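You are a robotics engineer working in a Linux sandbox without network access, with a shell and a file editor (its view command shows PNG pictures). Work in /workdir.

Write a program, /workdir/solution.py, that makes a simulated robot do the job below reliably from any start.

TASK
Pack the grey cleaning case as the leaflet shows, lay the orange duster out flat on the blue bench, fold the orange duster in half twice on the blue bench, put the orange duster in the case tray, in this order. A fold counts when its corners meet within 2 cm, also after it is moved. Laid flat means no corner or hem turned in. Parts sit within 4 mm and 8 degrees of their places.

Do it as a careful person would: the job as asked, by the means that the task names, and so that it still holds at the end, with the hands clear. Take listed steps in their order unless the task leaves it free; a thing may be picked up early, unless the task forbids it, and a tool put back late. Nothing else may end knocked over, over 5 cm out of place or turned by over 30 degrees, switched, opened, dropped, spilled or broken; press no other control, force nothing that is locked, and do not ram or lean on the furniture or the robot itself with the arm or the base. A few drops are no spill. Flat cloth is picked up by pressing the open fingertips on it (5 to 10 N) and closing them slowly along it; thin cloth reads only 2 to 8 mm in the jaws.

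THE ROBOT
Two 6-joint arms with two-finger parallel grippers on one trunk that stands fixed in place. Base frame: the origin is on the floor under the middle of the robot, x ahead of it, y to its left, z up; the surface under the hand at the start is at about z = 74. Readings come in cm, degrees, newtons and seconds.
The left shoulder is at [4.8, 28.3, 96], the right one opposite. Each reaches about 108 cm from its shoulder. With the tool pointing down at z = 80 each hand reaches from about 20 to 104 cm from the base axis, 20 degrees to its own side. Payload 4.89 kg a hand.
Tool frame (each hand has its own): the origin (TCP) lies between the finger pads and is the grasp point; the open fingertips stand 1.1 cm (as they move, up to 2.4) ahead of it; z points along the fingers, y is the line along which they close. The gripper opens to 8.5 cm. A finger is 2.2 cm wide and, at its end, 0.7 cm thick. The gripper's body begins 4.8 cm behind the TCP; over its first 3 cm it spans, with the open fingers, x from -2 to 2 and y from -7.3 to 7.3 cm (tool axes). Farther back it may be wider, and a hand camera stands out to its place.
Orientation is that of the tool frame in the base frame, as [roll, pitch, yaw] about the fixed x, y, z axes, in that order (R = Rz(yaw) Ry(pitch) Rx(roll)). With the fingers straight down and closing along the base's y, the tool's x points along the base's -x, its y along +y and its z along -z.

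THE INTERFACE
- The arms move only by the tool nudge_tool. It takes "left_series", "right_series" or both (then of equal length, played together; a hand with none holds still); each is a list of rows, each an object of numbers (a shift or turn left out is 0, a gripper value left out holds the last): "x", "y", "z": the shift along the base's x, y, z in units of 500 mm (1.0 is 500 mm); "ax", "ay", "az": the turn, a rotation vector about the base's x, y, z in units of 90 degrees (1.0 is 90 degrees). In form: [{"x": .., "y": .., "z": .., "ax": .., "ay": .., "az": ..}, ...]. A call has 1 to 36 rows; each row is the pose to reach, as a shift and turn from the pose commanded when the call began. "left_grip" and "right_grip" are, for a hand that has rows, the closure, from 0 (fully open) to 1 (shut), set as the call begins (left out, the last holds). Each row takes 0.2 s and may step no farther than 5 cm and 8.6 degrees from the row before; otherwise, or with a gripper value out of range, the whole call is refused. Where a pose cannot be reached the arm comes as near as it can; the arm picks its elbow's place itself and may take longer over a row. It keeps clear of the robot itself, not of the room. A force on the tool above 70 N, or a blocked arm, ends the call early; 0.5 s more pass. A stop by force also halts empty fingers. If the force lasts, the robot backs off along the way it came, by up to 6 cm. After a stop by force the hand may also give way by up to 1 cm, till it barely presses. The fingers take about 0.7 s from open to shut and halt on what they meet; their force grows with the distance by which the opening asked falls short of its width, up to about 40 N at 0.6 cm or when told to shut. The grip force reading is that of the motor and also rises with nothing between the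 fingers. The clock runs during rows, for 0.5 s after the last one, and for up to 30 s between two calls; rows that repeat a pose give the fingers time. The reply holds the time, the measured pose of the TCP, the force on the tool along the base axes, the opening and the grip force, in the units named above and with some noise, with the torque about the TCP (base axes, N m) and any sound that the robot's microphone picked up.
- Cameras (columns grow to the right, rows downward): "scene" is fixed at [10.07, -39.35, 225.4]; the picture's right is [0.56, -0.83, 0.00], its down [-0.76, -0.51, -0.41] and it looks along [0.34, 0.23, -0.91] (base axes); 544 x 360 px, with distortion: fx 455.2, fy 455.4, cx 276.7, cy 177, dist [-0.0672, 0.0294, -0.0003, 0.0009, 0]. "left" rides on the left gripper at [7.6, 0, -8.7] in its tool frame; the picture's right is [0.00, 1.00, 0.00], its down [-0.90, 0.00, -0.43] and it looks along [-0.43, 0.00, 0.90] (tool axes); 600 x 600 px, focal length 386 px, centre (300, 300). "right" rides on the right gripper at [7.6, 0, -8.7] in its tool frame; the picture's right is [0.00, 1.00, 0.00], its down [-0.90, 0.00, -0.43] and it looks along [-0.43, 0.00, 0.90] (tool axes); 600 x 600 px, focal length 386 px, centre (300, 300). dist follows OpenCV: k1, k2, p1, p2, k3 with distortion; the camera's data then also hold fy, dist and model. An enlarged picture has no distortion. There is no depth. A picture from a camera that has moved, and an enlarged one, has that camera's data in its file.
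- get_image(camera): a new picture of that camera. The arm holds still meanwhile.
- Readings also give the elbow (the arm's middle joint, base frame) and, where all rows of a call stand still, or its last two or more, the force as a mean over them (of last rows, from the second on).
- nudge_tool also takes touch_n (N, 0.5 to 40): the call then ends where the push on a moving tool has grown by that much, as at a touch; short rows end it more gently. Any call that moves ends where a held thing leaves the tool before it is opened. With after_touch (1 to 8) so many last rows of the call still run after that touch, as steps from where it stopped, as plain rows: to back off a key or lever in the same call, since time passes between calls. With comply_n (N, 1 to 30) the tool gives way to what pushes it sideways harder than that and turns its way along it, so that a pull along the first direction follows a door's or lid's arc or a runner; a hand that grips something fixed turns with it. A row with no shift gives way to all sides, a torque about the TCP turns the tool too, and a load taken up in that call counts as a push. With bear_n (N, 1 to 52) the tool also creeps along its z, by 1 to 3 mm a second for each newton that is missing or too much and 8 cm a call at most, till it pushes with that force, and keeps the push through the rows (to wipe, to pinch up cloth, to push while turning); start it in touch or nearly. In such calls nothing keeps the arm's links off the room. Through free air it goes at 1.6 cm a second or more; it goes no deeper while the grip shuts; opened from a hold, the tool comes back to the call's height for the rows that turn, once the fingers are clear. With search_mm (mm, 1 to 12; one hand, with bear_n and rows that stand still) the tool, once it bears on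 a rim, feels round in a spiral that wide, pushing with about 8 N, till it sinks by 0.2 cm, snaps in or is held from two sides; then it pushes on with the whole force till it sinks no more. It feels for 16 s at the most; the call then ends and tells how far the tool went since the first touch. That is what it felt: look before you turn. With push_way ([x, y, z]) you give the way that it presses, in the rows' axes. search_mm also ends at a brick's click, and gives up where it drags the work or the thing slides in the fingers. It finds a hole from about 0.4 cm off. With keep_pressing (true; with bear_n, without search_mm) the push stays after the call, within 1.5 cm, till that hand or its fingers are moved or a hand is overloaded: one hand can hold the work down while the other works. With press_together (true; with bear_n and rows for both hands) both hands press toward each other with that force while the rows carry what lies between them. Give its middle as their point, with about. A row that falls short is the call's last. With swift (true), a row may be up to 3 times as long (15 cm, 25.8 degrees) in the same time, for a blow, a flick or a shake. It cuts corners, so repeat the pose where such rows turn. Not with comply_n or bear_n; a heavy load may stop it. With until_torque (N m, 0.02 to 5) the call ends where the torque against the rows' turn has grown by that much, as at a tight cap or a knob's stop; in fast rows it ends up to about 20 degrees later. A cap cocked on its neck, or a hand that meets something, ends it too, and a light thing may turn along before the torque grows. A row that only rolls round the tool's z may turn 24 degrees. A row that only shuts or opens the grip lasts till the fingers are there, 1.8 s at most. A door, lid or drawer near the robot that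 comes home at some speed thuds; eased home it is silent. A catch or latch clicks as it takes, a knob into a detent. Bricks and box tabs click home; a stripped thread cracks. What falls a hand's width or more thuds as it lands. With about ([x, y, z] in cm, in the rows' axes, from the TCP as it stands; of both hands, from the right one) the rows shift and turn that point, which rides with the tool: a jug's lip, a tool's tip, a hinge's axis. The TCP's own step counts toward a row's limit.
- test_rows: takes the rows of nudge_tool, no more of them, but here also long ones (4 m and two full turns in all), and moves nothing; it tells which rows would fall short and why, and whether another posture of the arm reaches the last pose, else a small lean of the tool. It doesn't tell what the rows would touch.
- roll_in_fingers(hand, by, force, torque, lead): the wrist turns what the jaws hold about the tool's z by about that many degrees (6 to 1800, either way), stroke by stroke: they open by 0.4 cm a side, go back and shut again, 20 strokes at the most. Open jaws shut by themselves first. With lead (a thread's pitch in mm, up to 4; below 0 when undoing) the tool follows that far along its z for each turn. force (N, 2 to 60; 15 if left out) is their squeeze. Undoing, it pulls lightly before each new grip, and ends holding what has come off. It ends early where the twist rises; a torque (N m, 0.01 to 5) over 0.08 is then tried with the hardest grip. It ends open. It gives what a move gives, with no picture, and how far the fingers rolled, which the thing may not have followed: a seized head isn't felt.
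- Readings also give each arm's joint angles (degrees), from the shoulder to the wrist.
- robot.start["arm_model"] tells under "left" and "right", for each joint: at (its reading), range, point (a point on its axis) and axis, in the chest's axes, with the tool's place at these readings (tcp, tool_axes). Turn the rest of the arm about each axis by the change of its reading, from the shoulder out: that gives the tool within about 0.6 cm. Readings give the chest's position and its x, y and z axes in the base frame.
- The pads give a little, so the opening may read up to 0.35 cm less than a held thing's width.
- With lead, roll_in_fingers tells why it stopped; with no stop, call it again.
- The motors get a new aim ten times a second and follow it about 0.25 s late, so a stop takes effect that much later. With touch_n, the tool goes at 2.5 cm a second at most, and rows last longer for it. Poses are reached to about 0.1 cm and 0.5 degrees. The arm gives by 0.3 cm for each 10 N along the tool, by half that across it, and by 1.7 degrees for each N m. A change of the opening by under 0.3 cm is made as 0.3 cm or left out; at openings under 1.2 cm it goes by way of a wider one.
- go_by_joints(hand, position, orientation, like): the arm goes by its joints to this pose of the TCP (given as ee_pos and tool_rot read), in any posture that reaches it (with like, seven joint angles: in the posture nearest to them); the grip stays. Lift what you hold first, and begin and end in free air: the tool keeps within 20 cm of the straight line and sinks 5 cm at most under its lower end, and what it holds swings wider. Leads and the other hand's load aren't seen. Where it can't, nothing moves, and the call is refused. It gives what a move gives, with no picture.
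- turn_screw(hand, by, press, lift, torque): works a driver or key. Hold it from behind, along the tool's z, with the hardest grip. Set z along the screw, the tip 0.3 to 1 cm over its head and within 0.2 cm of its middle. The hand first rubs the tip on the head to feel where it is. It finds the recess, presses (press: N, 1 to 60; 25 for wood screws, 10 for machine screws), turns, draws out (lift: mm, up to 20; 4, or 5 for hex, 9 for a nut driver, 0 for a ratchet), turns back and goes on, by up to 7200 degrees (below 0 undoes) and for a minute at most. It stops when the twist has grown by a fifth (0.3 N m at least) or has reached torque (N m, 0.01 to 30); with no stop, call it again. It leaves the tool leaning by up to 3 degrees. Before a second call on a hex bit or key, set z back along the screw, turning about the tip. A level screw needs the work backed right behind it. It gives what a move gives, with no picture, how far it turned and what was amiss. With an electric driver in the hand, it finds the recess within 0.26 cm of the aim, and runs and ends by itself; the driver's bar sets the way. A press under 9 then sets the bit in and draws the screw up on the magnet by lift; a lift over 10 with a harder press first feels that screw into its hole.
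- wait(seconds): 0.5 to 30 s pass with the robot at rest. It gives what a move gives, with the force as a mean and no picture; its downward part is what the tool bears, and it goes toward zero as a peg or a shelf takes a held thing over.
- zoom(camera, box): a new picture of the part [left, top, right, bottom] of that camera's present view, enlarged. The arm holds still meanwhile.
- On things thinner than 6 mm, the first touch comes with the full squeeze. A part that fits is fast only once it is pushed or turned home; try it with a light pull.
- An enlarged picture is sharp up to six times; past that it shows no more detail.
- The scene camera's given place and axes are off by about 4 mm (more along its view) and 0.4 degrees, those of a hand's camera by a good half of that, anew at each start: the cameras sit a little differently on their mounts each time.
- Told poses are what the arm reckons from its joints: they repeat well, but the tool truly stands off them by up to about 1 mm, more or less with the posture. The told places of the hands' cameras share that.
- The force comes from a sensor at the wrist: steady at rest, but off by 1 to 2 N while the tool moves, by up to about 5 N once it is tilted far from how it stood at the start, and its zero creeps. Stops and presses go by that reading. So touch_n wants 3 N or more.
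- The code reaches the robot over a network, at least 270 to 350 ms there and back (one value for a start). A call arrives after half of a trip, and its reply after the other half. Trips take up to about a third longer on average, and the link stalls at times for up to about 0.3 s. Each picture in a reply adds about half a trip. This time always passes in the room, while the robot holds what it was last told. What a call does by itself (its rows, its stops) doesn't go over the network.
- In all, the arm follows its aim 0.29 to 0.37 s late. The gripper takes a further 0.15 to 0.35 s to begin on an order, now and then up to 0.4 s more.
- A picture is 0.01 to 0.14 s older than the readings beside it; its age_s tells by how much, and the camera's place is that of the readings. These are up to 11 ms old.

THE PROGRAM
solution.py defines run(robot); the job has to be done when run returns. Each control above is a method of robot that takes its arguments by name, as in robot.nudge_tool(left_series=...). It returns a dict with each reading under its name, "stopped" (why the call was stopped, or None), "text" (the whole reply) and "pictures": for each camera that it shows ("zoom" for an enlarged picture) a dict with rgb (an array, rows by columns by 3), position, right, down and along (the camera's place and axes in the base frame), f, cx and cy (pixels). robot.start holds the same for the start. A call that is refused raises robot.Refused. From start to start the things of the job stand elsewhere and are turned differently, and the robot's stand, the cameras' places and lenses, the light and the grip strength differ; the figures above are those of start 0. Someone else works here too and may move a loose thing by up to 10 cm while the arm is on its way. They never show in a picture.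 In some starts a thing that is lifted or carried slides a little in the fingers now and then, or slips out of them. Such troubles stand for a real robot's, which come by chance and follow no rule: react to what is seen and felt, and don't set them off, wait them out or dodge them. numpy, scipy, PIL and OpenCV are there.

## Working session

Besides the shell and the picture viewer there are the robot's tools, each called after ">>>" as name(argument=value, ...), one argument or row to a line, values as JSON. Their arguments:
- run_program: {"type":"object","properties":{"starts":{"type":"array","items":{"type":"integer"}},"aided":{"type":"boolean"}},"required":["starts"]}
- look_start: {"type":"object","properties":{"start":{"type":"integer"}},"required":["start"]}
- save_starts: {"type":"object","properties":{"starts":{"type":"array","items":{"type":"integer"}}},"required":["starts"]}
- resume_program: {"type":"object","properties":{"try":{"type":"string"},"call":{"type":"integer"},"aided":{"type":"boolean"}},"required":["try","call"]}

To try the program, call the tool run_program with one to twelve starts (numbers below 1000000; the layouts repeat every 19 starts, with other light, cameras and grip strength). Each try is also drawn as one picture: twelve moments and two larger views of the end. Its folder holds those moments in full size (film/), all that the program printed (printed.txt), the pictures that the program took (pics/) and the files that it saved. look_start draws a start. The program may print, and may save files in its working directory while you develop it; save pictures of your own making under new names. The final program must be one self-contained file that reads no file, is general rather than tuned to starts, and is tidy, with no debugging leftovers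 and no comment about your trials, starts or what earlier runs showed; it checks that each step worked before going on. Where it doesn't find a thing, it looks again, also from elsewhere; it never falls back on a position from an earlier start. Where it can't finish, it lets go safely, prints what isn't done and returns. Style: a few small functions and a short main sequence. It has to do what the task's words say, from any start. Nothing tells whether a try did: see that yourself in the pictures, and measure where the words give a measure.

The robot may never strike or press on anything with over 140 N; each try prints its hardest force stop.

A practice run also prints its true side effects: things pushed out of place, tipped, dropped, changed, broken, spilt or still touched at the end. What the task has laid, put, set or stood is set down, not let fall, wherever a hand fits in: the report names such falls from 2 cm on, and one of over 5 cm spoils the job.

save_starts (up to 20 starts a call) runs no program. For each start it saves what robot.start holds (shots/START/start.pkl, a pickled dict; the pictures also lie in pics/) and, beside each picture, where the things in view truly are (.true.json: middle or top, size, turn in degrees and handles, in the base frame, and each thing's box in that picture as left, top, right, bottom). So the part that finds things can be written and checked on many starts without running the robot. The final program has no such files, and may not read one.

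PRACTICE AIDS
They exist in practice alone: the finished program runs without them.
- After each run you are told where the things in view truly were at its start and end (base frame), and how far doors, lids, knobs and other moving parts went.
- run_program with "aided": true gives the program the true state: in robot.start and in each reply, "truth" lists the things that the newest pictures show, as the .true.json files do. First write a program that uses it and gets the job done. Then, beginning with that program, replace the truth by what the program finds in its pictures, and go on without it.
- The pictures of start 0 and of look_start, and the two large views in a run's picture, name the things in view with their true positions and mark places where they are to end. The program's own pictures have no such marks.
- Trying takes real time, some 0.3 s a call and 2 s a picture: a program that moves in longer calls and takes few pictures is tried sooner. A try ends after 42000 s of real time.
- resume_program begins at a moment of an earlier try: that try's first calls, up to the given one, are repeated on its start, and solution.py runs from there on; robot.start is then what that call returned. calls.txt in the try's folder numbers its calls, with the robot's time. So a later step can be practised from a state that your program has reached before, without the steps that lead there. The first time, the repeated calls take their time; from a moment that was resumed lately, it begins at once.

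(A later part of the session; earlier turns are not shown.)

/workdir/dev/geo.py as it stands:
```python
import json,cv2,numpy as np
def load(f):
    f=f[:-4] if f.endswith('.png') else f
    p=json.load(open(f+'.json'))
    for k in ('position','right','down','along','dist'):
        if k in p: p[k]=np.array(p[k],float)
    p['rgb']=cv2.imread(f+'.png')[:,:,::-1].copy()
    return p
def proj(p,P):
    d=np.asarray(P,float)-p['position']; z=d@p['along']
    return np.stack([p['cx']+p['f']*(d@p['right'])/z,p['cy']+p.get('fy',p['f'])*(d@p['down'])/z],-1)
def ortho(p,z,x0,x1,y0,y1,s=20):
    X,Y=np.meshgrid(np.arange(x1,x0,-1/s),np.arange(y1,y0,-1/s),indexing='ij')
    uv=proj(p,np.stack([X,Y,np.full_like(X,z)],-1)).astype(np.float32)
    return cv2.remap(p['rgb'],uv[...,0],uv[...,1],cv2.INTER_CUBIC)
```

View /workdir/view/a.png

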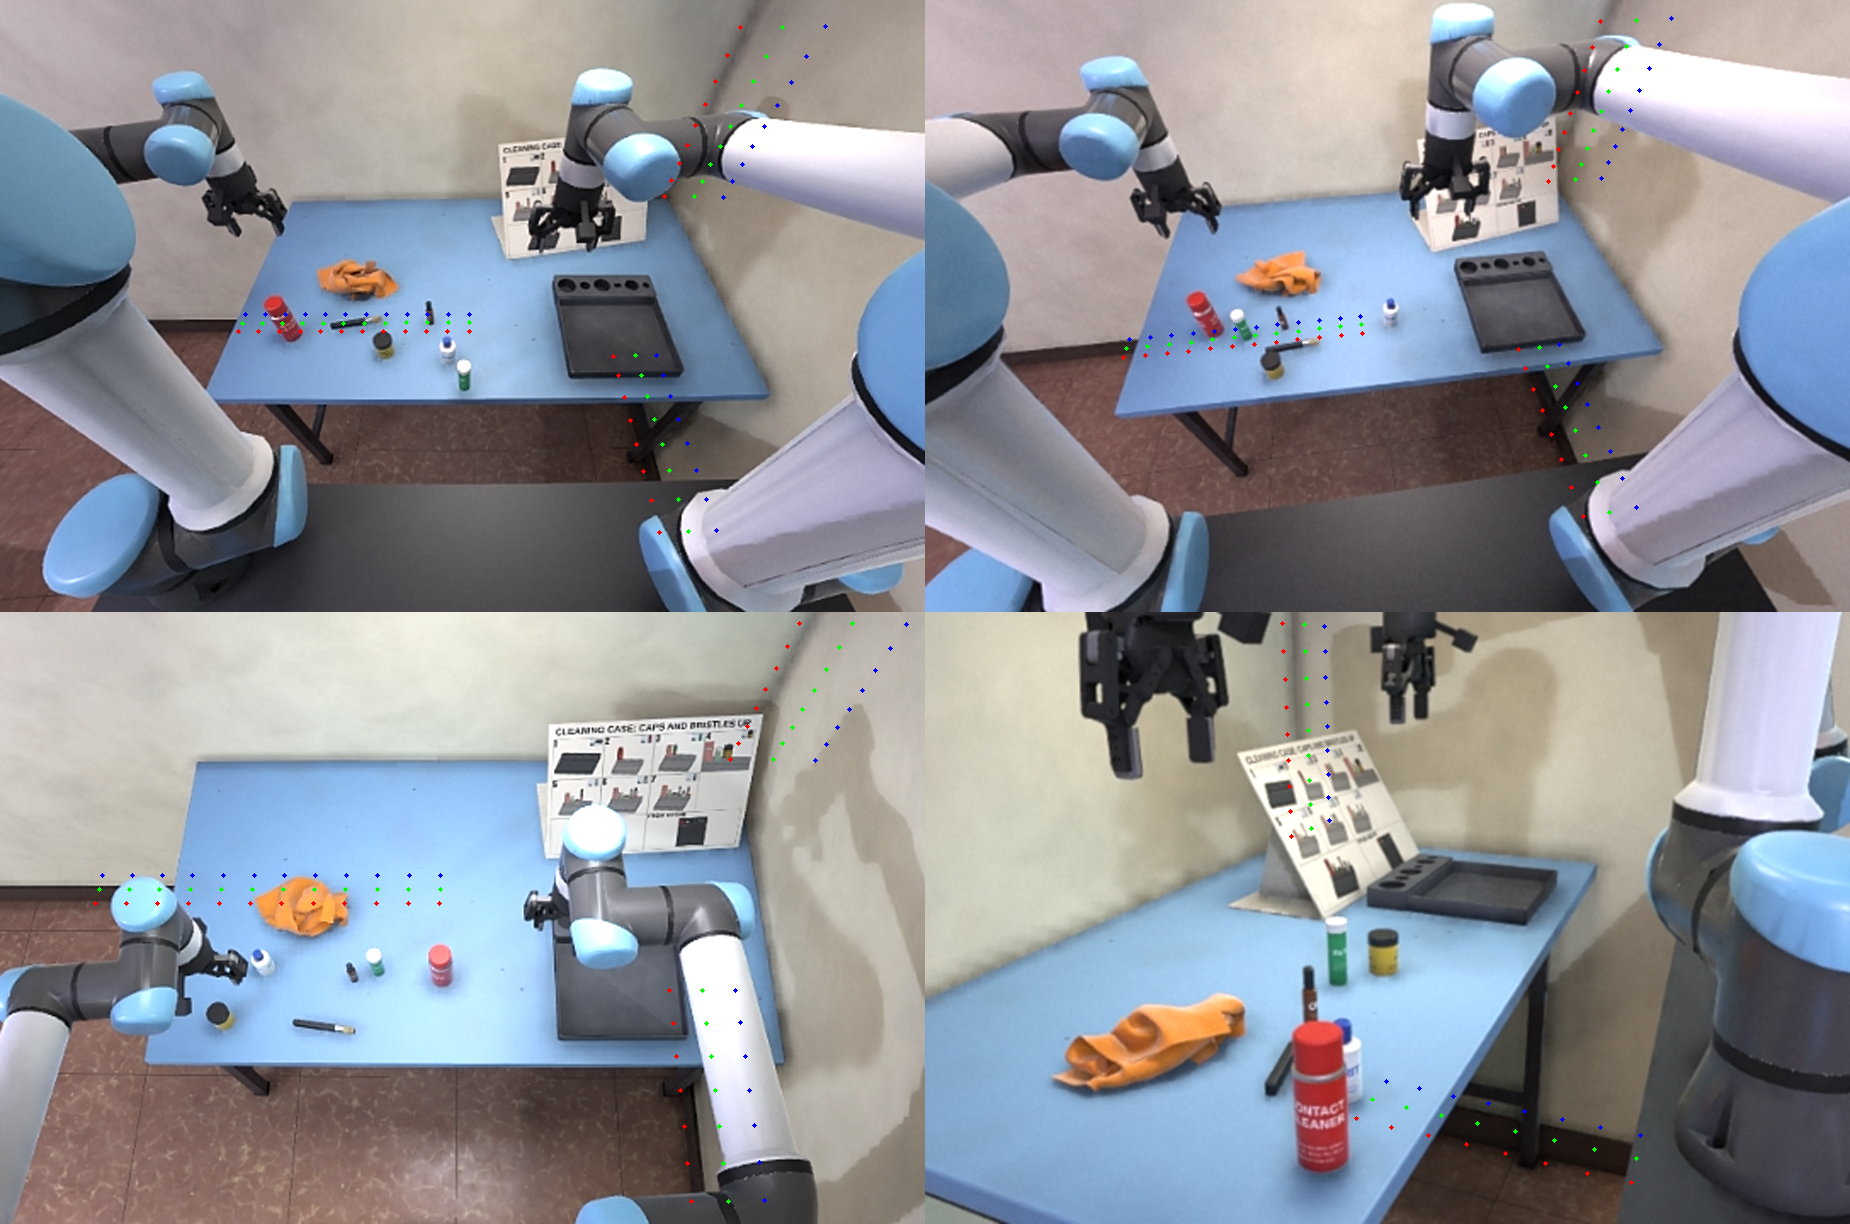

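```bash
cd /workdir && ls dev runs && cat dev/p0_core.py
```

```text
dev:
base.py
exp1.py
exp2.py
geo.py
mont.py
offline.py
p0_core.py
p1_see.py

runs:
002_start7
003_start3
004_start11
004_start3
"""Pack the cleaning case, lay the duster flat, fold it twice and put it in the case's tray.

Lengths are in cm and angles in degrees, in the robot's base frame. A tool pose is a pair
(position, Rotation).
"""
from collections import namedtuple
from itertools import combinations, product

import cv2
import numpy as np
from scipy.ndimage import distance_transform_edt, map_coordinates, maximum_filter
from scipy.optimize import least_squares
from scipy.spatial.transform import Rotation

BENCH_Z = 74.0
UP = np.array([0.0, 0.0, 1.0])
HANDS = ("left", "right")
SIDE = {"left": 1, "right": -1}
OTHER = {"left": "right", "right": "left"}
OPEN = 8.5
ROW_TIME = 0.2


class Failed(Exception):
    """A step did not work and cannot be put right."""


# ---------------------------------------------------------------- geometry

def turn(axis, degrees):
    return Rotation.from_euler(axis, degrees, degrees=True)


DOWN = turn("y", 180)


def tool(yaw=0.0, tilt=0.0, roll=0.0):
    """Fingers down, closing across `yaw`; `tilt` points them along yaw, `roll` to its left."""
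    return turn("z", yaw) * turn("y", -tilt) * turn("x", roll) * DOWN


def at(point, z):
    return np.array([point[0], point[1], z], float)


def heading(degrees):
    return np.array([np.cos(np.radians(degrees)), np.sin(np.radians(degrees)), 0.0])


def bearing(vector):
    return float(np.degrees(np.arctan2(vector[1], vector[0])))


def wrap(degrees, period=360):
    return (degrees + period / 2) % period - period / 2


def norm(vectors):
    return np.linalg.norm(vectors, axis=-1)


def unit(vector):
    return vector / max(norm(vector), 1e-9)


def ring(count):
    angles = np.arange(count) * 2 * np.pi / count
    return np.stack([np.cos(angles), np.sin(angles), 0 * angles], axis=1)


def tip_length(gap):
    """How far the fingertips stand ahead of the TCP at this opening."""
    return float(np.interp(gap, [0, 2, 4, 6, OPEN], [2.4, 2.4, 2.25, 1.9, 1.1]))


def climb(score, start, steps, halvings):
    """Pattern search for the maximum of `score`; returns the value and the place."""
    place, steps = np.array(start, float), np.array(steps, float)
    best = score(place)
    for _ in range(halvings):
        for _ in range(12):
            trials = [place + sign * move for move in np.diag(steps) if move.any() for sign in (1, -1)]
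            values = [score(trial) for trial in trials]
            if max(values) <= best:
                break
            best, place = max(values), trials[int(np.argmax(values))]
        steps /= 2
    return best, place


def reaches(hand, position, rotation):
    """Whether the pose lies well inside the arm's reach and its wrist's range."""
    finger, side = rotation.apply(UP), SIDE[hand]
    wrist = position - 24.2 * finger - [6.0, 42.0 * side, 96.0]
    distance = norm(wrist[:2])
    if distance < 30:
        return False
    swing = bearing(wrist) + side * np.degrees(np.arcsin(12.7 / distance))
    across = heading(swing + 90)
    forearm_end = wrist - 10 * unit(np.cross(finger, across))
    stretch = np.hypot(forearm_end @ heading(swing), forearm_end[2])
    twist = bearing(rotation.apply([0, 1, 0])) - 90
    return 22 < stretch < 79.5 and abs(wrap(twist) - swing) < 165 and abs(finger @ across) < 0.94


# ---------------------------------------------------------------- pictures

UNSEEN, BENCH, RED, GREEN, YELLOW, WHITE, BLUE, DARK, BROWN, ORANGE = range(10)


def log_colours(rgb):
    """Warmth (red over blue), greenness and lightness of each pixel, as logarithms."""
    red, green, blue = np.log(cv2.GaussianBlur(rgb.astype(np.float32), (0, 0), 0.9) + 4).transpose(2, 0, 1)
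    return red - blue, green - (red + blue) / 2, (red + green + blue) / 3


def bench_tint(rgb):
    """Warmth and greenness of the blue bench as this camera shows it."""
    warm, green, light = log_colours(rgb)
    blue = (warm < -0.15) & (abs(green) < 0.1) & (light > np.median(light))
    return np.median(warm[blue]), np.median(green[blue])


class View:
    """A hand camera's picture, placed in the base frame and sorted into colours."""

    def __init__(self, picture, tint, mount, hand_hulls):
        self.picture = picture
        self.focal, self.centre = picture["f"], np.array([picture["cx"], picture["cy"]]) - 0.5
        self.grey = cv2.GaussianBlur(picture["rgb"].astype(np.float32).mean(axis=2), (0, 0), 0.8)
        self.remount(mount)
        self.colours = self.sort_colours(tint)
        for hull in hand_hulls:
            self.fill(self.colours, hull, UNSEEN)

    def remount(self, mount):
        """Correct the told camera by a shift and a turn in its own axes."""
        told = np.array([self.picture[name] for name in ("right", "down", "along")])
        self.position = self.picture["position"] + mount[:3] @ told
        self.axes = Rotation.from_rotvec(mount[3:], degrees=True).as_matrix() @ told

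    def sort_colours(self, tint):
        warm, green, light = log_colours(self.picture["rgb"])
        warm, green = warm - tint[0], green - tint[1]
        like_bench = (abs(warm) < 0.16) & (abs(green) < 0.06)
        lit = like_bench & (light > 4.2)
        light -= np.median(light[lit]) if lit.mean() > 0.02 else 5.0
        rules = [
            (like_bench & (light > -0.85), BENCH),
            ((green > 0.09) & (warm < 0.35), GREEN),
            ((green < -0.09) & (warm < 0.05) & (light > -1.2), BLUE),
            ((green < -0.22) & (warm > 0.25), RED),
            ((warm > 0.85) & (green > -0.11) & (warm / 2 - green > 0.48), ORANGE),
            ((warm > 0.55) & (green > 0.0), YELLOW),
            ((warm > 0.5) & (green < -0.07) & (light < -0.3), BROWN),
            (light > -0.25, WHITE),
        ]
        return np.select(*zip(*rules), DARK).astype(np.uint8)

    def pixels(self, points):
        local = (np.asarray(points, float) - self.position) @ self.axes.T
        return self.centre + self.focal * local[..., :2] / np.maximum(local[..., 2:], 0.5)

    def rays(self, pixels):
        flat = (np.asarray(pixels, float) - self.centre) / self.focal
        return np.concatenate([flat, np.ones_like(flat[..., :1])], axis=-1) @ self.axes

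    def on_level(self, pixels, z):
        """Where the pixels' rays meet the level plane at height z."""
        rays = self.rays(pixels)
        return self.position + rays * (z - self.position[2]) / np.minimum(rays[..., 2:], -1e-3)

    def sample(self, image, points, order=0):
        """The image's values at these points of the room; 0 outside the picture."""
        pixels = self.pixels(points)
        return map_coordinates(image, [pixels[..., 1], pixels[..., 0]], order=order)

    def fill(self, image, points, value, origin=(0, 0)):
        """Paint the outline of a convex body into an image."""
        corners = np.clip((self.pixels(points) - origin) * 16, -1e5, 1e5)
        cv2.fillConvexPoly(image, cv2.convexHull(np.round(corners).astype(np.int32)), int(value), shift=4)


# ---------------------------------------------------------------- arms

class Rig:
    """Both arms and their cameras."""

    def __init__(self, robot):
        self.robot, self.state = robot, robot.start
        self.tint = {hand: bench_tint(robot.start["pictures"][hand]["rgb"]) for hand in HANDS}
        self.mount = {hand: np.zeros(6) for hand in HANDS}

    def position(self, hand):
        return np.array(self.state[f"{hand}_ee_pos"])

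    def rotation(self, hand):
        return Rotation.from_euler("xyz", self.state[f"{hand}_tool_rot"], degrees=True)

    def pose(self, hand):
        return self.position(hand), self.rotation(hand)

    def gap(self, hand):
        return self.state[f"{hand}_finger_gap"]

    def play(self, paths, gaps=None, **options):
        """Run through one pose a row for each hand; returns why it was stopped, if it was."""
        options.update({f"{hand}_grip": float(np.clip(1 - gap / OPEN, 0, 1)) for hand, gap in (gaps or {}).items()})
        for first in range(0, max(map(len, paths.values())), 36):
            for hand, path in paths.items():
                position, rotation = self.pose(hand)
                rows = [[*(p - position) / 50, *(r * rotation.inv()).as_rotvec(degrees=True) / 90]
                        for p, r in path[first:first + 36]]
                options[f"{hand}_series"] = [dict(zip(("x", "y", "z", "ax", "ay", "az"), map(float, row)))
                                             for row in rows]
            self.state = self.robot.nudge_tool(**options)
            if self.state["stopped"]:
                break
        return self.state["stopped"]

    def move(self, routes, speed=22.0, settle=0, **options):
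        """Take each hand through its list of poses, in step, starting and ending gently."""
        keys = {hand: np.array([[*p, *(r * DOWN.inv()).as_rotvec(degrees=True)] for p, r in [self.pose(hand), *route]])
                for hand, route in routes.items()}
        legs = np.diff(list(keys.values()), axis=1)
        rows = np.maximum(norm(legs[..., :3]) / speed, norm(legs[..., 3:]) / 39).max(axis=0) / ROW_TIME
        times = []
        for leg, count in enumerate(rows):
            ease_in = [0.4] if leg == 0 and count > 1 else []
            ease_out = [0.6, 0.25] if leg == len(rows) - 1 and count > 1 else []
            steps = np.array(ease_in + [1.0] * max(int(np.ceil(count - sum(ease_in + ease_out))), 1) + ease_out)
            times += list(leg + np.cumsum(steps) / steps.sum())
        times += [len(rows)] * settle
        paths = {}
        for hand, key in keys.items():
            values = np.stack([np.interp(times, range(len(key)), column) for column in key.T], axis=1)
            paths[hand] = [(value[:3], Rotation.from_rotvec(value[3:], degrees=True) * DOWN) for value in values]
        return self.play(paths, **options)

    def go(self, hand, *poses, gap=None, **options):
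        return self.move({hand: poses}, gaps=None if gap is None else {hand: gap}, **options)

    def shift(self, hand, offset, **options):
        return self.go(hand, (self.position(hand) + offset, self.rotation(hand)), **options)

    def grip(self, gaps, rows=1, **options):
        return self.play({hand: [self.pose(hand)] * rows for hand in gaps}, gaps, **options)

    def hulls(self, hand):
        """Convex bodies that cover the gripper, to mask it in pictures."""
        position, rotation = self.pose(hand)
        half, tip = self.gap(hand) / 2, tip_length(self.gap(hand))
        bodies = [product((-2.5, 2.5), (-4.2, 4.2), (-7.8, -4.6))]
        for side in (1, -1):
            bodies.append(product((-1.3, 1.3), (side * (half - 0.2), side * (half + 1.1)), (tip + 0.2, tip - 4)))
            bodies.append([*product((-2.1, 2.1), (side * (half - 0.2), side * (half + 3.2)), (tip - 3.7,)),
                           *product((-2.1, 2.1), (side * 0.5, side * 7.5), (-6.5,))])
        return [position + rotation.apply(list(body)) for body in bodies]

    def look(self, hand, box=None):
        if box is None:
            picture = self.robot.get_image(camera=hand)["pictures"][hand]
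        else:
            picture = self.robot.zoom(camera=hand, box=box)["pictures"]["zoom"]
        return View(picture, self.tint[hand], self.mount[hand], self.hulls(hand))

    def look_at(self, hand, points, margin=25):
        """An enlarged picture that holds these points."""
        position, rotation = self.pose(hand)
        local = rotation.inv().apply(np.reshape(points, (-1, 3)) - position) - [7.6, 0, -8.7]
        local = local @ np.array([[0, 1, 0], [-0.902, 0, -0.431], [-0.431, 0, 0.902]]).T
        pixels = 300 + self.robot.start["pictures"][hand]["f"] * local[:, :2] / local[:, 2:]
        half = float(np.clip(np.ptp(pixels, axis=0).max() / 2 + margin, 60, 300))
        middle = np.clip((pixels.min(axis=0) + pixels.max(axis=0)) / 2, half, 600 - half)
        return self.look(hand, [int(value) for value in (*(middle - half), *(middle + half))])
```

```bash
cd /workdir && cat dev/p1_see.py && cat dev/offline.py dev/mont.py dev/base.py
```

```text
# ---------------------------------------------------------------- the parts and the case

# sections: (from, to, radius, colours) up from the foot; socket: its place along the row;
# hole: the socket's half widths across and along the row; hold: the fingertips' height on it.
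Part = namedtuple("Part", "name sections socket hole hold")
CAN, TUBE, JAR, BRUSH, BOTTLE, VIAL = PARTS = (
    Part("contact cleaner can", ((0, 9.5, 2.25, (RED,)), (9.5, 12.45, 2.05, (RED,))), 9.65, (2.35, 2.35), 9.9),
    Part("swab tube", ((0, 7.6, 1.25, (GREEN,)), (7.6, 8.8, 1.36, (WHITE,))), 5.05, (1.35, 1.35), 6.4),
    Part("polish jar", ((0, 4.2, 2.0, (YELLOW,)), (4.2, 5.5, 2.08, (DARK,))), 0.7, (2.1, 2.1), 3.7),
    Part("dusting brush", ((0, 8.5, 0.65, (DARK,)), (8.5, 10.05, 0.6, (WHITE, DARK)), (10.05, 12.2, 0.5, (YELLOW,))),
         -3.3, (0.7, 0.9), 7.4),
    Part("spirit bottle", ((0, 5.7, 1.7, (WHITE,)), (5.7, 8.2, 0.9, (BLUE,))), -6.9, (1.8, 1.8), 3.9),
    Part("dial oil vial", ((0, 5.1, 0.85, (BROWN, DARK)), (5.1, 7.8, 0.63, (DARK,))), -10.55, (0.94, 0.94), 5.4),
)
CASE_SIZE = np.array([28.0, 25.0])
CASE_TOP, SOCKET_FLOOR, TRAY_FLOOR = BENCH_Z + 3.6, BENCH_Z + 0.3, BENCH_Z + 0.4
SOCKET_ROW, TRAY_MIDDLE = 10.3, -3.6

# Where a part is: the middle of its foot and the direction to its cap.
Place = namedtuple("Place", "foot axis")


def length(part):
    return part.sections[-1][1]


def radius(part):
    return 0.8 if part is BRUSH else max(section[2] for section in part.sections)


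def stands(place):
    return place.axis[2] > 0.5


def middle(part, place):
    return place.foot + place.axis * length(part) / 2


def solids(part, place):
    """The rim points of each of the part's sections."""
    rim = ring(24) if stands(place) else ring(24)[:, :2] @ np.array([np.cross(UP, place.axis), UP])
    return [np.concatenate([place.foot + level * place.axis + size * rim for level in (low, high)])
            for low, high, size, _ in part.sections]


def likeness(view, part, place):
    """How well the picture shows the part there (up to 1), and how much of it is in view."""
    bodies = solids(part, place)
    outline = view.pixels(np.concatenate(bodies))
    halo = max(int(0.3 * view.focal / norm(view.position - place.foot)), 2)
    low = np.maximum(outline.min(axis=0) - halo - 1, 0).astype(int)
    high = np.minimum(outline.max(axis=0) + halo + 2, view.colours.shape[::-1]).astype(int)
    if (high - low < 3).any():
        return 0.0, 0.0
    seen = view.colours[low[1]:high[1], low[0]:high[0]]
    drawn = np.zeros_like(seen)
    level = (view.position - place.foot) @ place.axis
    for index in np.argsort([-abs(level - (section[0] + section[1]) / 2) for section in part.sections]):
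        view.fill(drawn, bodies[index], index + 2, low)
    drawn[(cv2.dilate(drawn, np.ones((2 * halo + 1,) * 2, np.uint8)) > 0) & (drawn == 0)] = 1
    counts = np.bincount((drawn * 10 + seen).ravel(), minlength=50).reshape(5, 10)[1:len(bodies) + 2]
    counts[:, UNSEEN] = 0
    areas = counts.sum(axis=1) + 1e-6
    right = np.array([row[list(section[3])].sum() - row[BENCH] for row, section in zip(counts[1:], part.sections)])
    weights = areas[1:] ** 0.4
    score = (right / areas[1:]) @ weights / weights.sum() * (0.4 + 0.6 * counts[0, BENCH] / areas[0])
    return score, min(areas[1:].sum() / cv2.contourArea(cv2.convexHull(outline.astype(np.float32))), 1.0)


def joint_likeness(views, part, place):
    scores, shares = np.transpose([likeness(view, part, place) for view in views])
    return scores @ shares / max(shares.sum(), 0.7)


def fit_part(views, part, place, halvings):
    """Move a guessed place until it fits the pictures best; returns the score and the place."""
    centre = middle(part, place)

    def placed(values):
        axis = UP if stands(place) else heading(values[2])
        return Place(at(values, centre[2]) - axis * length(part) / 2, axis)

    best, values = climb(lambda trial: joint_likeness(views, part, placed(trial)),
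                         [*centre[:2], bearing(place.axis)], [0.6, 0.6, 0 if stands(place) else 6], halvings)
    return best, placed(values)


def guesses(view, part, ground):
    """Standing and lying places for the part, from patches of its colours."""
    for low, high, size, colours in part.sections:
        blur = 0.6 * size * view.focal / (view.position[2] - BENCH_Z)
        patch = cv2.GaussianBlur(np.isin(view.colours, colours).astype(np.float32), (0, 0), blur)
        peaks = (patch > 0.35) & (patch == maximum_filter(patch, int(5 * blur)))
        for pixel in cv2.connectedComponentsWithStats(peaks.astype(np.uint8))[3][1:]:
            floor = ground(view.on_level(pixel, BENCH_Z + radius(part)), colours)
            if floor is None:
                continue
            for level in ((low + high) / 2, high):
                yield Place(at(view.on_level(pixel, floor + level), floor), UP)
            for axis in ring(24):
                yield Place(view.on_level(pixel, floor + radius(part)) - axis * (low + high) / 2, axis)


def find_part(views, part, ground):
    """The part's place in these pictures, or None; `ground` tells the height it may rest at."""
    ranked = sorted((place for view in views for place in guesses(view, part, ground)),
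                    key=lambda place: -joint_likeness(views, part, place))
    tried = [place for place in ranked if stands(place)][:4] + [place for place in ranked if not stands(place)][:4]
    fits = [fit_part(views, part, place, 3) for place in tried]
    score, place = max(fits, key=lambda fit: fit[0] + 0.05 * stands(fit[1]), default=(0, None))
    log(f"find {part.name} {score:.2f} {place}")
    return place if score > 0.4 else None


def blank_out(views, part, place):
    """Hide a known part, so that it is not taken for another."""
    wider = part._replace(sections=[(low - 0.3, high + 0.3, size + 0.3, 0) for low, high, size, _ in part.sections])
    for view, body in product(views, solids(wider, place)):
        view.fill(view.colours, body, UNSEEN)


def in_case(case, points):
    """Base-frame places of points given from the case's middle; case is (x, y, yaw)."""
    return turn("z", case[2]).apply(points) + at(case, 0)


def socket(case, part):
    return in_case(case, [SOCKET_ROW, part.socket, CASE_TOP])


def socket_rims(parts):
    """Points on the sockets' rims, from the case's middle, and their outward directions."""
    points, outward = [], []
    for part in parts:
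        if part is BRUSH:
            normals = np.repeat(ring(4), 3, axis=0)
            offsets = normals * [*part.hole, 0] + np.cross(UP, normals) * np.tile([-0.35, 0, 0.35], 4)[:, None]
        else:
            normals = ring(40)
            offsets = normals * part.hole[0]
        points.append(offsets + [SOCKET_ROW, part.socket, CASE_TOP])
        outward.append(normals)
    return np.concatenate(points), np.concatenate(outward)


def rim_contrast(view, case, parts, width):
    """How much lighter the case is just outside the sockets' rims than just inside."""
    points, outward = socket_rims(parts)
    outer, inner = (view.sample(view.grey, in_case(case, points + sign * width * outward), 1) for sign in (1, -1))
    usable = (view.sample(view.colours, in_case(case, points + width * outward)) != UNSEEN) & (inner > 0)
    return float(np.mean(np.clip((outer - inner) / (outer + 5), -0.3, 0.3) * usable))


def rim_edges(view, case, parts):
    """Pixels at which the sockets' rims show, with the rim points they belong to."""
    points, outward = socket_rims(parts)
    steps = np.arange(-0.25, 0.251, 0.01)
    lines = in_case(case, (points[:, None] + steps[:, None] * outward[:, None]).reshape(-1, 3))
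    lines = lines.reshape(len(points), -1, 3)
    grey = view.sample(view.grey, lines, 1)
    rise = (grey[:, 10:] - grey[:, :-10]) / (grey[:, -8:].mean(axis=1, keepdims=True) + 5)
    peak = rise.max(axis=1, keepdims=True)
    weights = np.maximum(rise - 0.7 * peak, 0) + 1e-9
    offsets = weights @ steps[5:-5] / weights.sum(axis=1)
    good = (peak[:, 0] > 0.09) & (peak[:, 0] < 0.75) & (abs(offsets) < 0.17)
    good &= (view.sample(view.colours, lines) != UNSEEN).all(axis=1)
    return view.pixels(in_case(case, points + offsets[:, None] * outward))[good], points[good], outward[good]


def rim_errors(view, edges, case):
    pixels, points, outward = edges
    seen = view.on_level(pixels, CASE_TOP)
    return np.sum((seen - in_case(case, points)) * turn("z", case[2]).apply(outward), axis=1)


def fit_case(view, guess, parts, span=1.0):
    """The case's place from the rims of these parts' empty sockets, and the rims' contrast."""
    pivot = np.array([SOCKET_ROW, np.mean([part.socket for part in parts]), 0])
    start = in_case(guess, pivot)[:2]

    def placed(values):
        return np.array([*(values[:2] - turn("z", values[2]).apply(pivot)[:2]), values[2]])

    shifts = np.arange(-span, span + 0.01, 0.25)
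    grid = [np.array([*start, guess[2]]) + (x, y, 0) for x, y in product(shifts, shifts)]
    values = max(grid, key=lambda trial: rim_contrast(view, placed(trial), parts, 0.2))
    turning = 1.5 if len(parts) > 1 else 0
    for width in (0.2, 0.1):
        _, values = climb(lambda trial: rim_contrast(view, placed(trial), parts, width),
                          values, [width, width, turning], 2)
    for _ in range(2):
        edges = rim_edges(view, placed(values), parts)
        if len(edges[0]) < 8:
            return guess, 0.0
        values = least_squares(lambda trial: np.append(rim_errors(view, edges, placed(trial)),
                                                       0.03 * (trial[2] - guess[2])),
                               values, loss="soft_l1", f_scale=0.02).x
    return placed(values), rim_contrast(view, placed(values), parts, 0.1)


def calibrate(views, case):
    """The camera's true mounting and the case's place, from the sockets seen from several poses."""
    edges = [rim_edges(view, fit_case(view, case, PARTS)[0], PARTS) for view in views]

    def errors(values):
        for view in views:
            view.remount(values[:6])
        misses = np.concatenate([rim_errors(view, edge, values[6:]) for view, edge in zip(views, edges)])
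        return np.append(0.05 * np.arctan(misses / 0.05), 0.25 * values[:6])

    fit = least_squares(errors, [0] * 6 + [*case])
    log("calibration", np.round(fit.x, 3), np.std(fit.fun), np.mean(fit.fun), len(fit.fun))
    return fit.x[:6], fit.x[6:]


class Plan:
    """A grid of cells on a level plane, to lay pictures out as seen from above."""

    def __init__(self, low=(20, -85), high=(110, 80), cell=0.5):
        self.low, self.cell = np.array(low, float), cell
        self.cells = np.stack(np.meshgrid(*(np.arange(a, b, cell) for a, b in zip(low, high)), indexing="ij"), axis=-1)

    def points(self, z):
        return np.dstack([self.cells, np.full(self.cells.shape[:2], z)])

    def colours(self, views, z):
        return np.array([view.sample(view.colours, self.points(z)) for view in views])

    def value(self, image, points):
        index = (np.asarray(points)[..., :2] - self.low) / self.cell
        return map_coordinates(image, np.moveaxis(np.atleast_2d(index), -1, 0), order=0)


def find_case(view, parts):
    """The case's place from a picture that shows all of it, or None."""
    plan = Plan()
    dark = (plan.colours([view], CASE_TOP - 0.5)[0] == DARK).astype(np.uint8)
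    dark = cv2.morphologyEx(cv2.morphologyEx(dark, cv2.MORPH_CLOSE, np.ones((3, 3))), cv2.MORPH_OPEN, np.ones((11, 11)))
    fits = []
    for contour in cv2.findContours(dark, cv2.RETR_EXTERNAL, cv2.CHAIN_APPROX_NONE)[0]:
        centre, size, angle = cv2.minAreaRect(plan.cells[contour[:, 0, 1], contour[:, 0, 0]].astype(np.float32))
        if (abs(np.sort(size)[::-1] - CASE_SIZE) < 3.5).all():
            fits += [fit_case(view, np.array([*centre, wrap(angle + quarter)]), parts, 2.0)
                     for quarter in (0, 90, 180, 270) if abs(wrap(angle + quarter)) < 70]
    case, contrast = max(fits, key=lambda fit: fit[1], default=(None, 0))
    log("find case", case, contrast)
    return case if contrast > 0.12 else None

import json,pickle,glob,time,re,sys,os
def build(*names):
    g={'log':lambda *a:print(*a) if os.environ.get('V') else None}
    for n in names: exec(compile(open('/workdir/dev/'+n).read(),n,'exec'),g)
    return g
globals().update(build(*[n for n in ('p0_core.py','p1_see.py','p2_pack.py','p3_cloth.py') if os.path.exists('/workdir/dev/'+n)]))
from geo import load
PAL=np.array([(0,0,0),(200,160,120),(0,0,255),(0,200,0),(0,230,230),(255,255,255),(255,0,0),(80,80,80),(20,70,140),(0,140,255)],np.uint8)
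class Fake:
    def __init__(s,start): s.start=start
def view_of(path,gap=8.5,tint=None,mount=None,cam=None):
    p=load(path)
    d=os.path.dirname(path)
    ax=np.array([p['right'],p['down'],p['along']])
    T=np.array([[0,1,0],[-0.902,0,-0.431],[-0.431,0,0.902]])
    R=Rotation.from_matrix(ax.T@T); pos=p['position']-R.apply([7.6,0,-8.7])
    cam=cam or ('left' if 'left' in os.path.basename(path) else 'right')
    rig=Rig.__new__(Rig); rig.state={'h_ee_pos':pos,'h_tool_rot':R.as_euler('xyz',degrees=True),'h_finger_gap':gap}
    if tint is None: tint=bench_tint(load(d+f'/000_{cam}')['rgb'])
    return View(p,tint,np.zeros(6) if mount is None else mount,rig.hulls('h'))
import sys,glob,cv2,numpy as np,os
def mont(files,out,cols=3,size=500):
    ims=[]
    for f in files:
        im=cv2.imread(f); s=size/max(im.shape[:2]); im=cv2.resize(im,None,fx=s,fy=s,interpolation=cv2.INTER_AREA)
        cv2.putText(im,os.path.basename(f)[:-4],(4,16),0,0.55,(0,255,255),2); ims.append(im)
    H=max(i.shape[0] for i in ims)
    ims=[cv2.copyMakeBorder(i,0,H-i.shape[0],0,size-i.shape[1],0) for i in ims]
    while len(ims)%cols: ims.append(np.zeros_like(ims[0]))
    cv2.imwrite(out,np.vstack([np.hstack(ims[i:i+cols]) for i in range(0,len(ims),cols)]))
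if __name__=='__main__':
    mont(sys.argv[4:],'/workdir/view/'+sys.argv[1]+'.png',int(sys.argv[2]),int(sys.argv[3]))
import time
import cv2
import numpy as np
from scipy.spatial.transform import Rotation as Rot

BENCH = 74.0
DOWN = Rot.from_euler('xyz', [180, 0, 180], degrees=True)
def rz(a): return Rot.from_euler('z', a, degrees=True)
def ry(a): return Rot.from_euler('y', a, degrees=True)
def rx(a): return Rot.from_euler('x', a, degrees=True)
def tool(yaw=0, tilt=0, roll=0): return rz(yaw) * ry(-tilt) * rx(roll) * DOWN

class Rig:
    def __init__(s, robot):
        s.robot = robot; s.r = robot.start; s.t0 = time.time(); s.truth = {}
        s.note(s.r)
    def note(s, r):
        for t in r.get('truth', []): s.truth[t['name']] = t
        if 'clock' in r: s.r = r
        return r
    def pos(s, h): return np.array(s.r[h + '_ee_pos'])
    def rot(s, h): return Rot.from_euler('xyz', s.r[h + '_tool_rot'], degrees=True)
    def gap(s, h): return s.r[h + '_finger_gap']
    def rows(s, poses, h):
        p0, R0 = s.pos(h), s.rot(h)
        return [dict(zip(['x','y','z','ax','ay','az'], map(float, list((p - p0) / 50) + list((R * R0.inv()).as_rotvec(degrees=True) / 90)))) for p, R in poses]
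    def play(s, paths, **kw):
        n = len(next(iter(paths.values())))
        for i in range(0, n, 36):
            t = time.time()
            s.note(s.robot.nudge_tool(**{h + '_series': s.rows(p[i:i + 36], h) for h, p in paths.items()}, **kw))
            print(f"[{s.r['clock']:.1f} real {time.time()-t:.1f}]", *[f"{h} {s.pos(h)} {s.r[h+'_tool_rot']} F{s.r[h+'_force']} gap {s.gap(h)} gf {s.r[h+'_gripper_force']}" for h in paths], s.r['stopped'] or '', [k for k in s.r if not k.startswith(('left_','right_','chest','left j','right j')) and k not in ('stopped','text','clock','truth','pictures')] or '')
            if s.r['stopped']: break
        return s.r['stopped']
    def move(s, goals, speed=20, turn=35, hold=0, **kw):
        legs = {}
        n = 1
        for h, g in goals.items():
            p0, R0 = s.pos(h), s.rot(h)
            p, R = g if isinstance(g, tuple) else (g, R0)
            d, w = np.array(p, float) - p0, (R * R0.inv()).as_rotvec(degrees=True)
            legs[h] = p0, R0, d, w
            n = max(n, int(np.ceil(max(np.linalg.norm(d) / speed, np.linalg.norm(w) / turn) / 0.2)))
        if n > 2:
            v = np.r_[0.4, np.ones(n - 1), 0.6, 0.25]
        else:
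            v = np.ones(n)
        u = np.r_[np.cumsum(v) / v.sum(), np.ones(hold)]
        return s.play({h: [(p0 + k * d, Rot.from_rotvec(k * w, degrees=True) * R0) for k in u] for h, (p0, R0, d, w) in legs.items()}, **kw)
    def grip(s, gaps, rows=1, **kw):
        return s.play({h: [(s.pos(h), s.rot(h))] * rows for h in gaps}, **{h + '_grip': float(np.clip(1 - g / 8.5, 0, 1)) for h, g in gaps.items()}, **kw)
    def look(s, cam, box=None):
        t = time.time()
        r = s.note(s.robot.get_image(camera=cam) if box is None else s.robot.zoom(camera=cam, box=box))
        print(f'look {cam} real {time.time()-t:.1f}')
        return r['pictures'][cam if box is None else 'zoom']
    def cloth(s):
        c = s.truth['orange duster']; print('   cloth', c['own_corners'], 'top', c['top_z'], 'open', c['lies_open'], c['centre']); return c
```

View /workdir/start0/pics/000_scene.png

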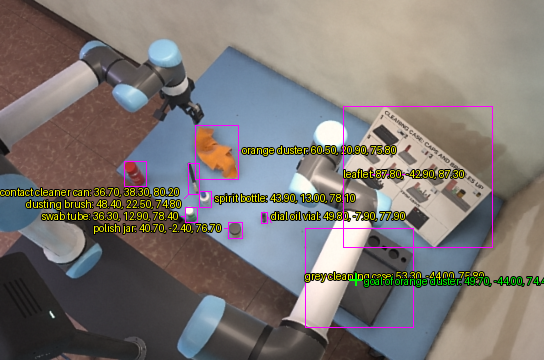

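```bash
cd /workdir && ls runs/004_start11 runs/004_start11/pics runs/003_start3 view shots/0/pics; cat dev/exp2.py; cat shots/0/pics/000_scene.true.json | head -120
```

```text
runs/003_start3:
calls.txt
film
film.png
pics
printed.txt
solution.py

runs/004_start11:
calls.txt
film
film.png
pics
printed.txt
solution.py

runs/004_start11/pics:
000_left.json
000_left.png
000_right.json
000_right.png
000_scene.json
000_scene.png
001_zoom.json
001_zoom.png
002_zoom.json
002_zoom.png
003_zoom.json
003_zoom.png
004_zoom.json
004_zoom.png
005_zoom.json
005_zoom.png
006_zoom.json
006_zoom.png
009_left.json
009_left.png
010_right.json
010_right.png
012_right.json
012_right.png
015_right.json
015_right.png
017_right.json
017_right.png
020_right.json
020_right.png
022_right.json
022_right.png
025_left.json
025_left.png
026_zoom.json
026_zoom.png
029_left.json
029_left.png
030_zoom.json
030_zoom.png
032_left.json
032_left.png
033_zoom.json
033_zoom.png
036_left.json
036_left.png
037_zoom.json
037_zoom.png
039_left.json
039_left.png
040_zoom.json
040_zoom.png
043_left.json
043_left.png
044_zoom.json
044_zoom.png
073_right.json
073_right.png

shots/0/pics:
000_left.json
000_left.png
000_left.true.json
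000_right.json
000_right.png
000_right.true.json
000_scene.json
000_scene.png
000_scene.true.json

view:
a.png
b.png
left.png
right.png
def proj(p, P):
    d = np.asarray(P, float) - p['position']; z = d @ p['along']
    return np.stack([p['cx'] + p['f'] * (d @ p['right']) / z, p['cy'] + p.get('fy', p['f']) * (d @ p['down']) / z], -1)
def run(robot):
    g = Rig(robot)
    names = ['contact cleaner can', 'swab tube', 'polish jar', 'dusting brush', 'spirit bottle', 'dial oil vial']
    sc = robot.start['pictures']['scene']
    for n in names:
        u, v = proj(sc, g.truth[n]['centre'])
        g.look('scene', [int(u - 68), int(v - 45), int(u + 68), int(v + 45)])
    cx, cy, _ = g.truth['grey cleaning case']['centre']
    g.move({'left': ([55, 25, 112], tool()), 'right': ([cx, cy, 112], tool())})
    g.look('left'); g.look('right')
    for z, yaw in [(100, 0), (100, 90), (90, 90), (90, 0), (90, -90)]:
        g.move({'right': ([cx + 10.3, cy, z], tool(yaw))}, hold=1)
        g.look('right')
    for n in names:
        x, y, _ = g.truth[n]['centre']
        g.move({'left': ([x + 7.6, y, 91], tool())}, hold=1)
        p = g.look('left')
        u, v = proj(p, g.truth[n]['centre'])
        g.look('left', [int(u - 100), int(v - 100), int(u + 100), int(v + 100)])
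    g.move({'right': ([cx - 3, cy + 5, 90], tool())})
    for gap in (8.5, 6, 4, 2, 0):
        g.grip({'right': gap})
        g.move({'right': [cx - 3, cy + 5, 78]})
        g.move({'right': [cx - 3, cy + 5, 74]}, touch_n=4)
        g.move({'right': [cx - 3, cy + 5, 78]})
    g.move({'right': [cx - 3, cy + 13, 78]}, touch_n=12)
    g.look('right')
    g.move({'right': [cx - 3, cy + 5, 90]})
{"time_s": 0.0, "things": [{"name": "contact cleaner can", "centre": [36.7, 38.3, 80.2], "size": [4.5, 4.5, 12.5], "yaw": 99.0, "tilt": 0, "foot_top_z": [74.0, 86.5], "box": [124, 161, 146, 186]}, {"name": "swab tube", "centre": [36.3, 12.9, 78.4], "size": [2.7, 2.7, 8.8], "yaw": 127.0, "tilt": 0, "foot_top_z": [74.0, 82.8], "box": [185, 207, 197, 222]}, {"name": "polish jar", "centre": [40.7, -2.4, 76.7], "size": [4.2, 4.2, 5.5], "yaw": -133.0, "tilt": 0, "foot_top_z": [74.0, 79.5], "box": [228, 222, 242, 238]}, {"name": "dusting brush", "centre": [48.4, 22.5, 74.8], "size": [1.7, 1.2, 12.2], "yaw": -128.0, "tilt": 90, "foot_top_z": [73.9, 75.7], "box": [188, 163, 199, 194]}, {"name": "spirit bottle", "centre": [43.9, 13.0, 78.1], "size": [3.4, 3.4, 8.2], "yaw": -72.0, "tilt": 0, "foot_top_z": [74.0, 82.2], "box": [199, 191, 211, 207]}, {"name": "dial oil vial", "centre": [49.8, -7.9, 77.9], "size": [1.7, 1.7, 7.8], "yaw": -105.0, "tilt": 0, "foot_top_z": [74.0, 81.8], "box": [261, 212, 267, 223]}, {"name": "orange duster", "centre": [60.5, 20.9, 75.8], "corners": [[55.3, 13.0, 74.1], [58.6, 10.0, 74.9], [68.5, 30.1, 74.2], [64.9, 32.6, 76.1]], "top_z": 79.0, "own_corners": [[56.3, 20.9, 74.1], [57.4, 9.4, 74.7], [54.6, 17.8, 76.2], [69.0, 28.7, 74.1]], "lies_open": 0.22, "box": [195, 125, 238, 179]}, {"name": "blue bench", "top": [69.8, -13.5, 74.0], "size": [122.0, 68.0], "yaw": -90.0},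 {"name": "case tray", "top": [49.7, -44.0, 74.4], "size": [24.2, 20.0], "yaw": -90.0}, {"name": "grey cleaning case", "centre": [53.3, -44.0, 75.8], "size": [25.0, 28.0, 3.6], "yaw": -90.0, "tilt": 0, "foot_top_z": [74.0, 77.6], "box": [305, 228, 413, 327]}, {"name": "leaflet", "centre": [87.8, -42.9, 87.3], "size": [42.0, 19.3, 26.5], "yaw": -101.0, "tilt": 0, "foot_top_z": [74.0, 100.5], "box": [343, 106, 492, 247]}]}
```

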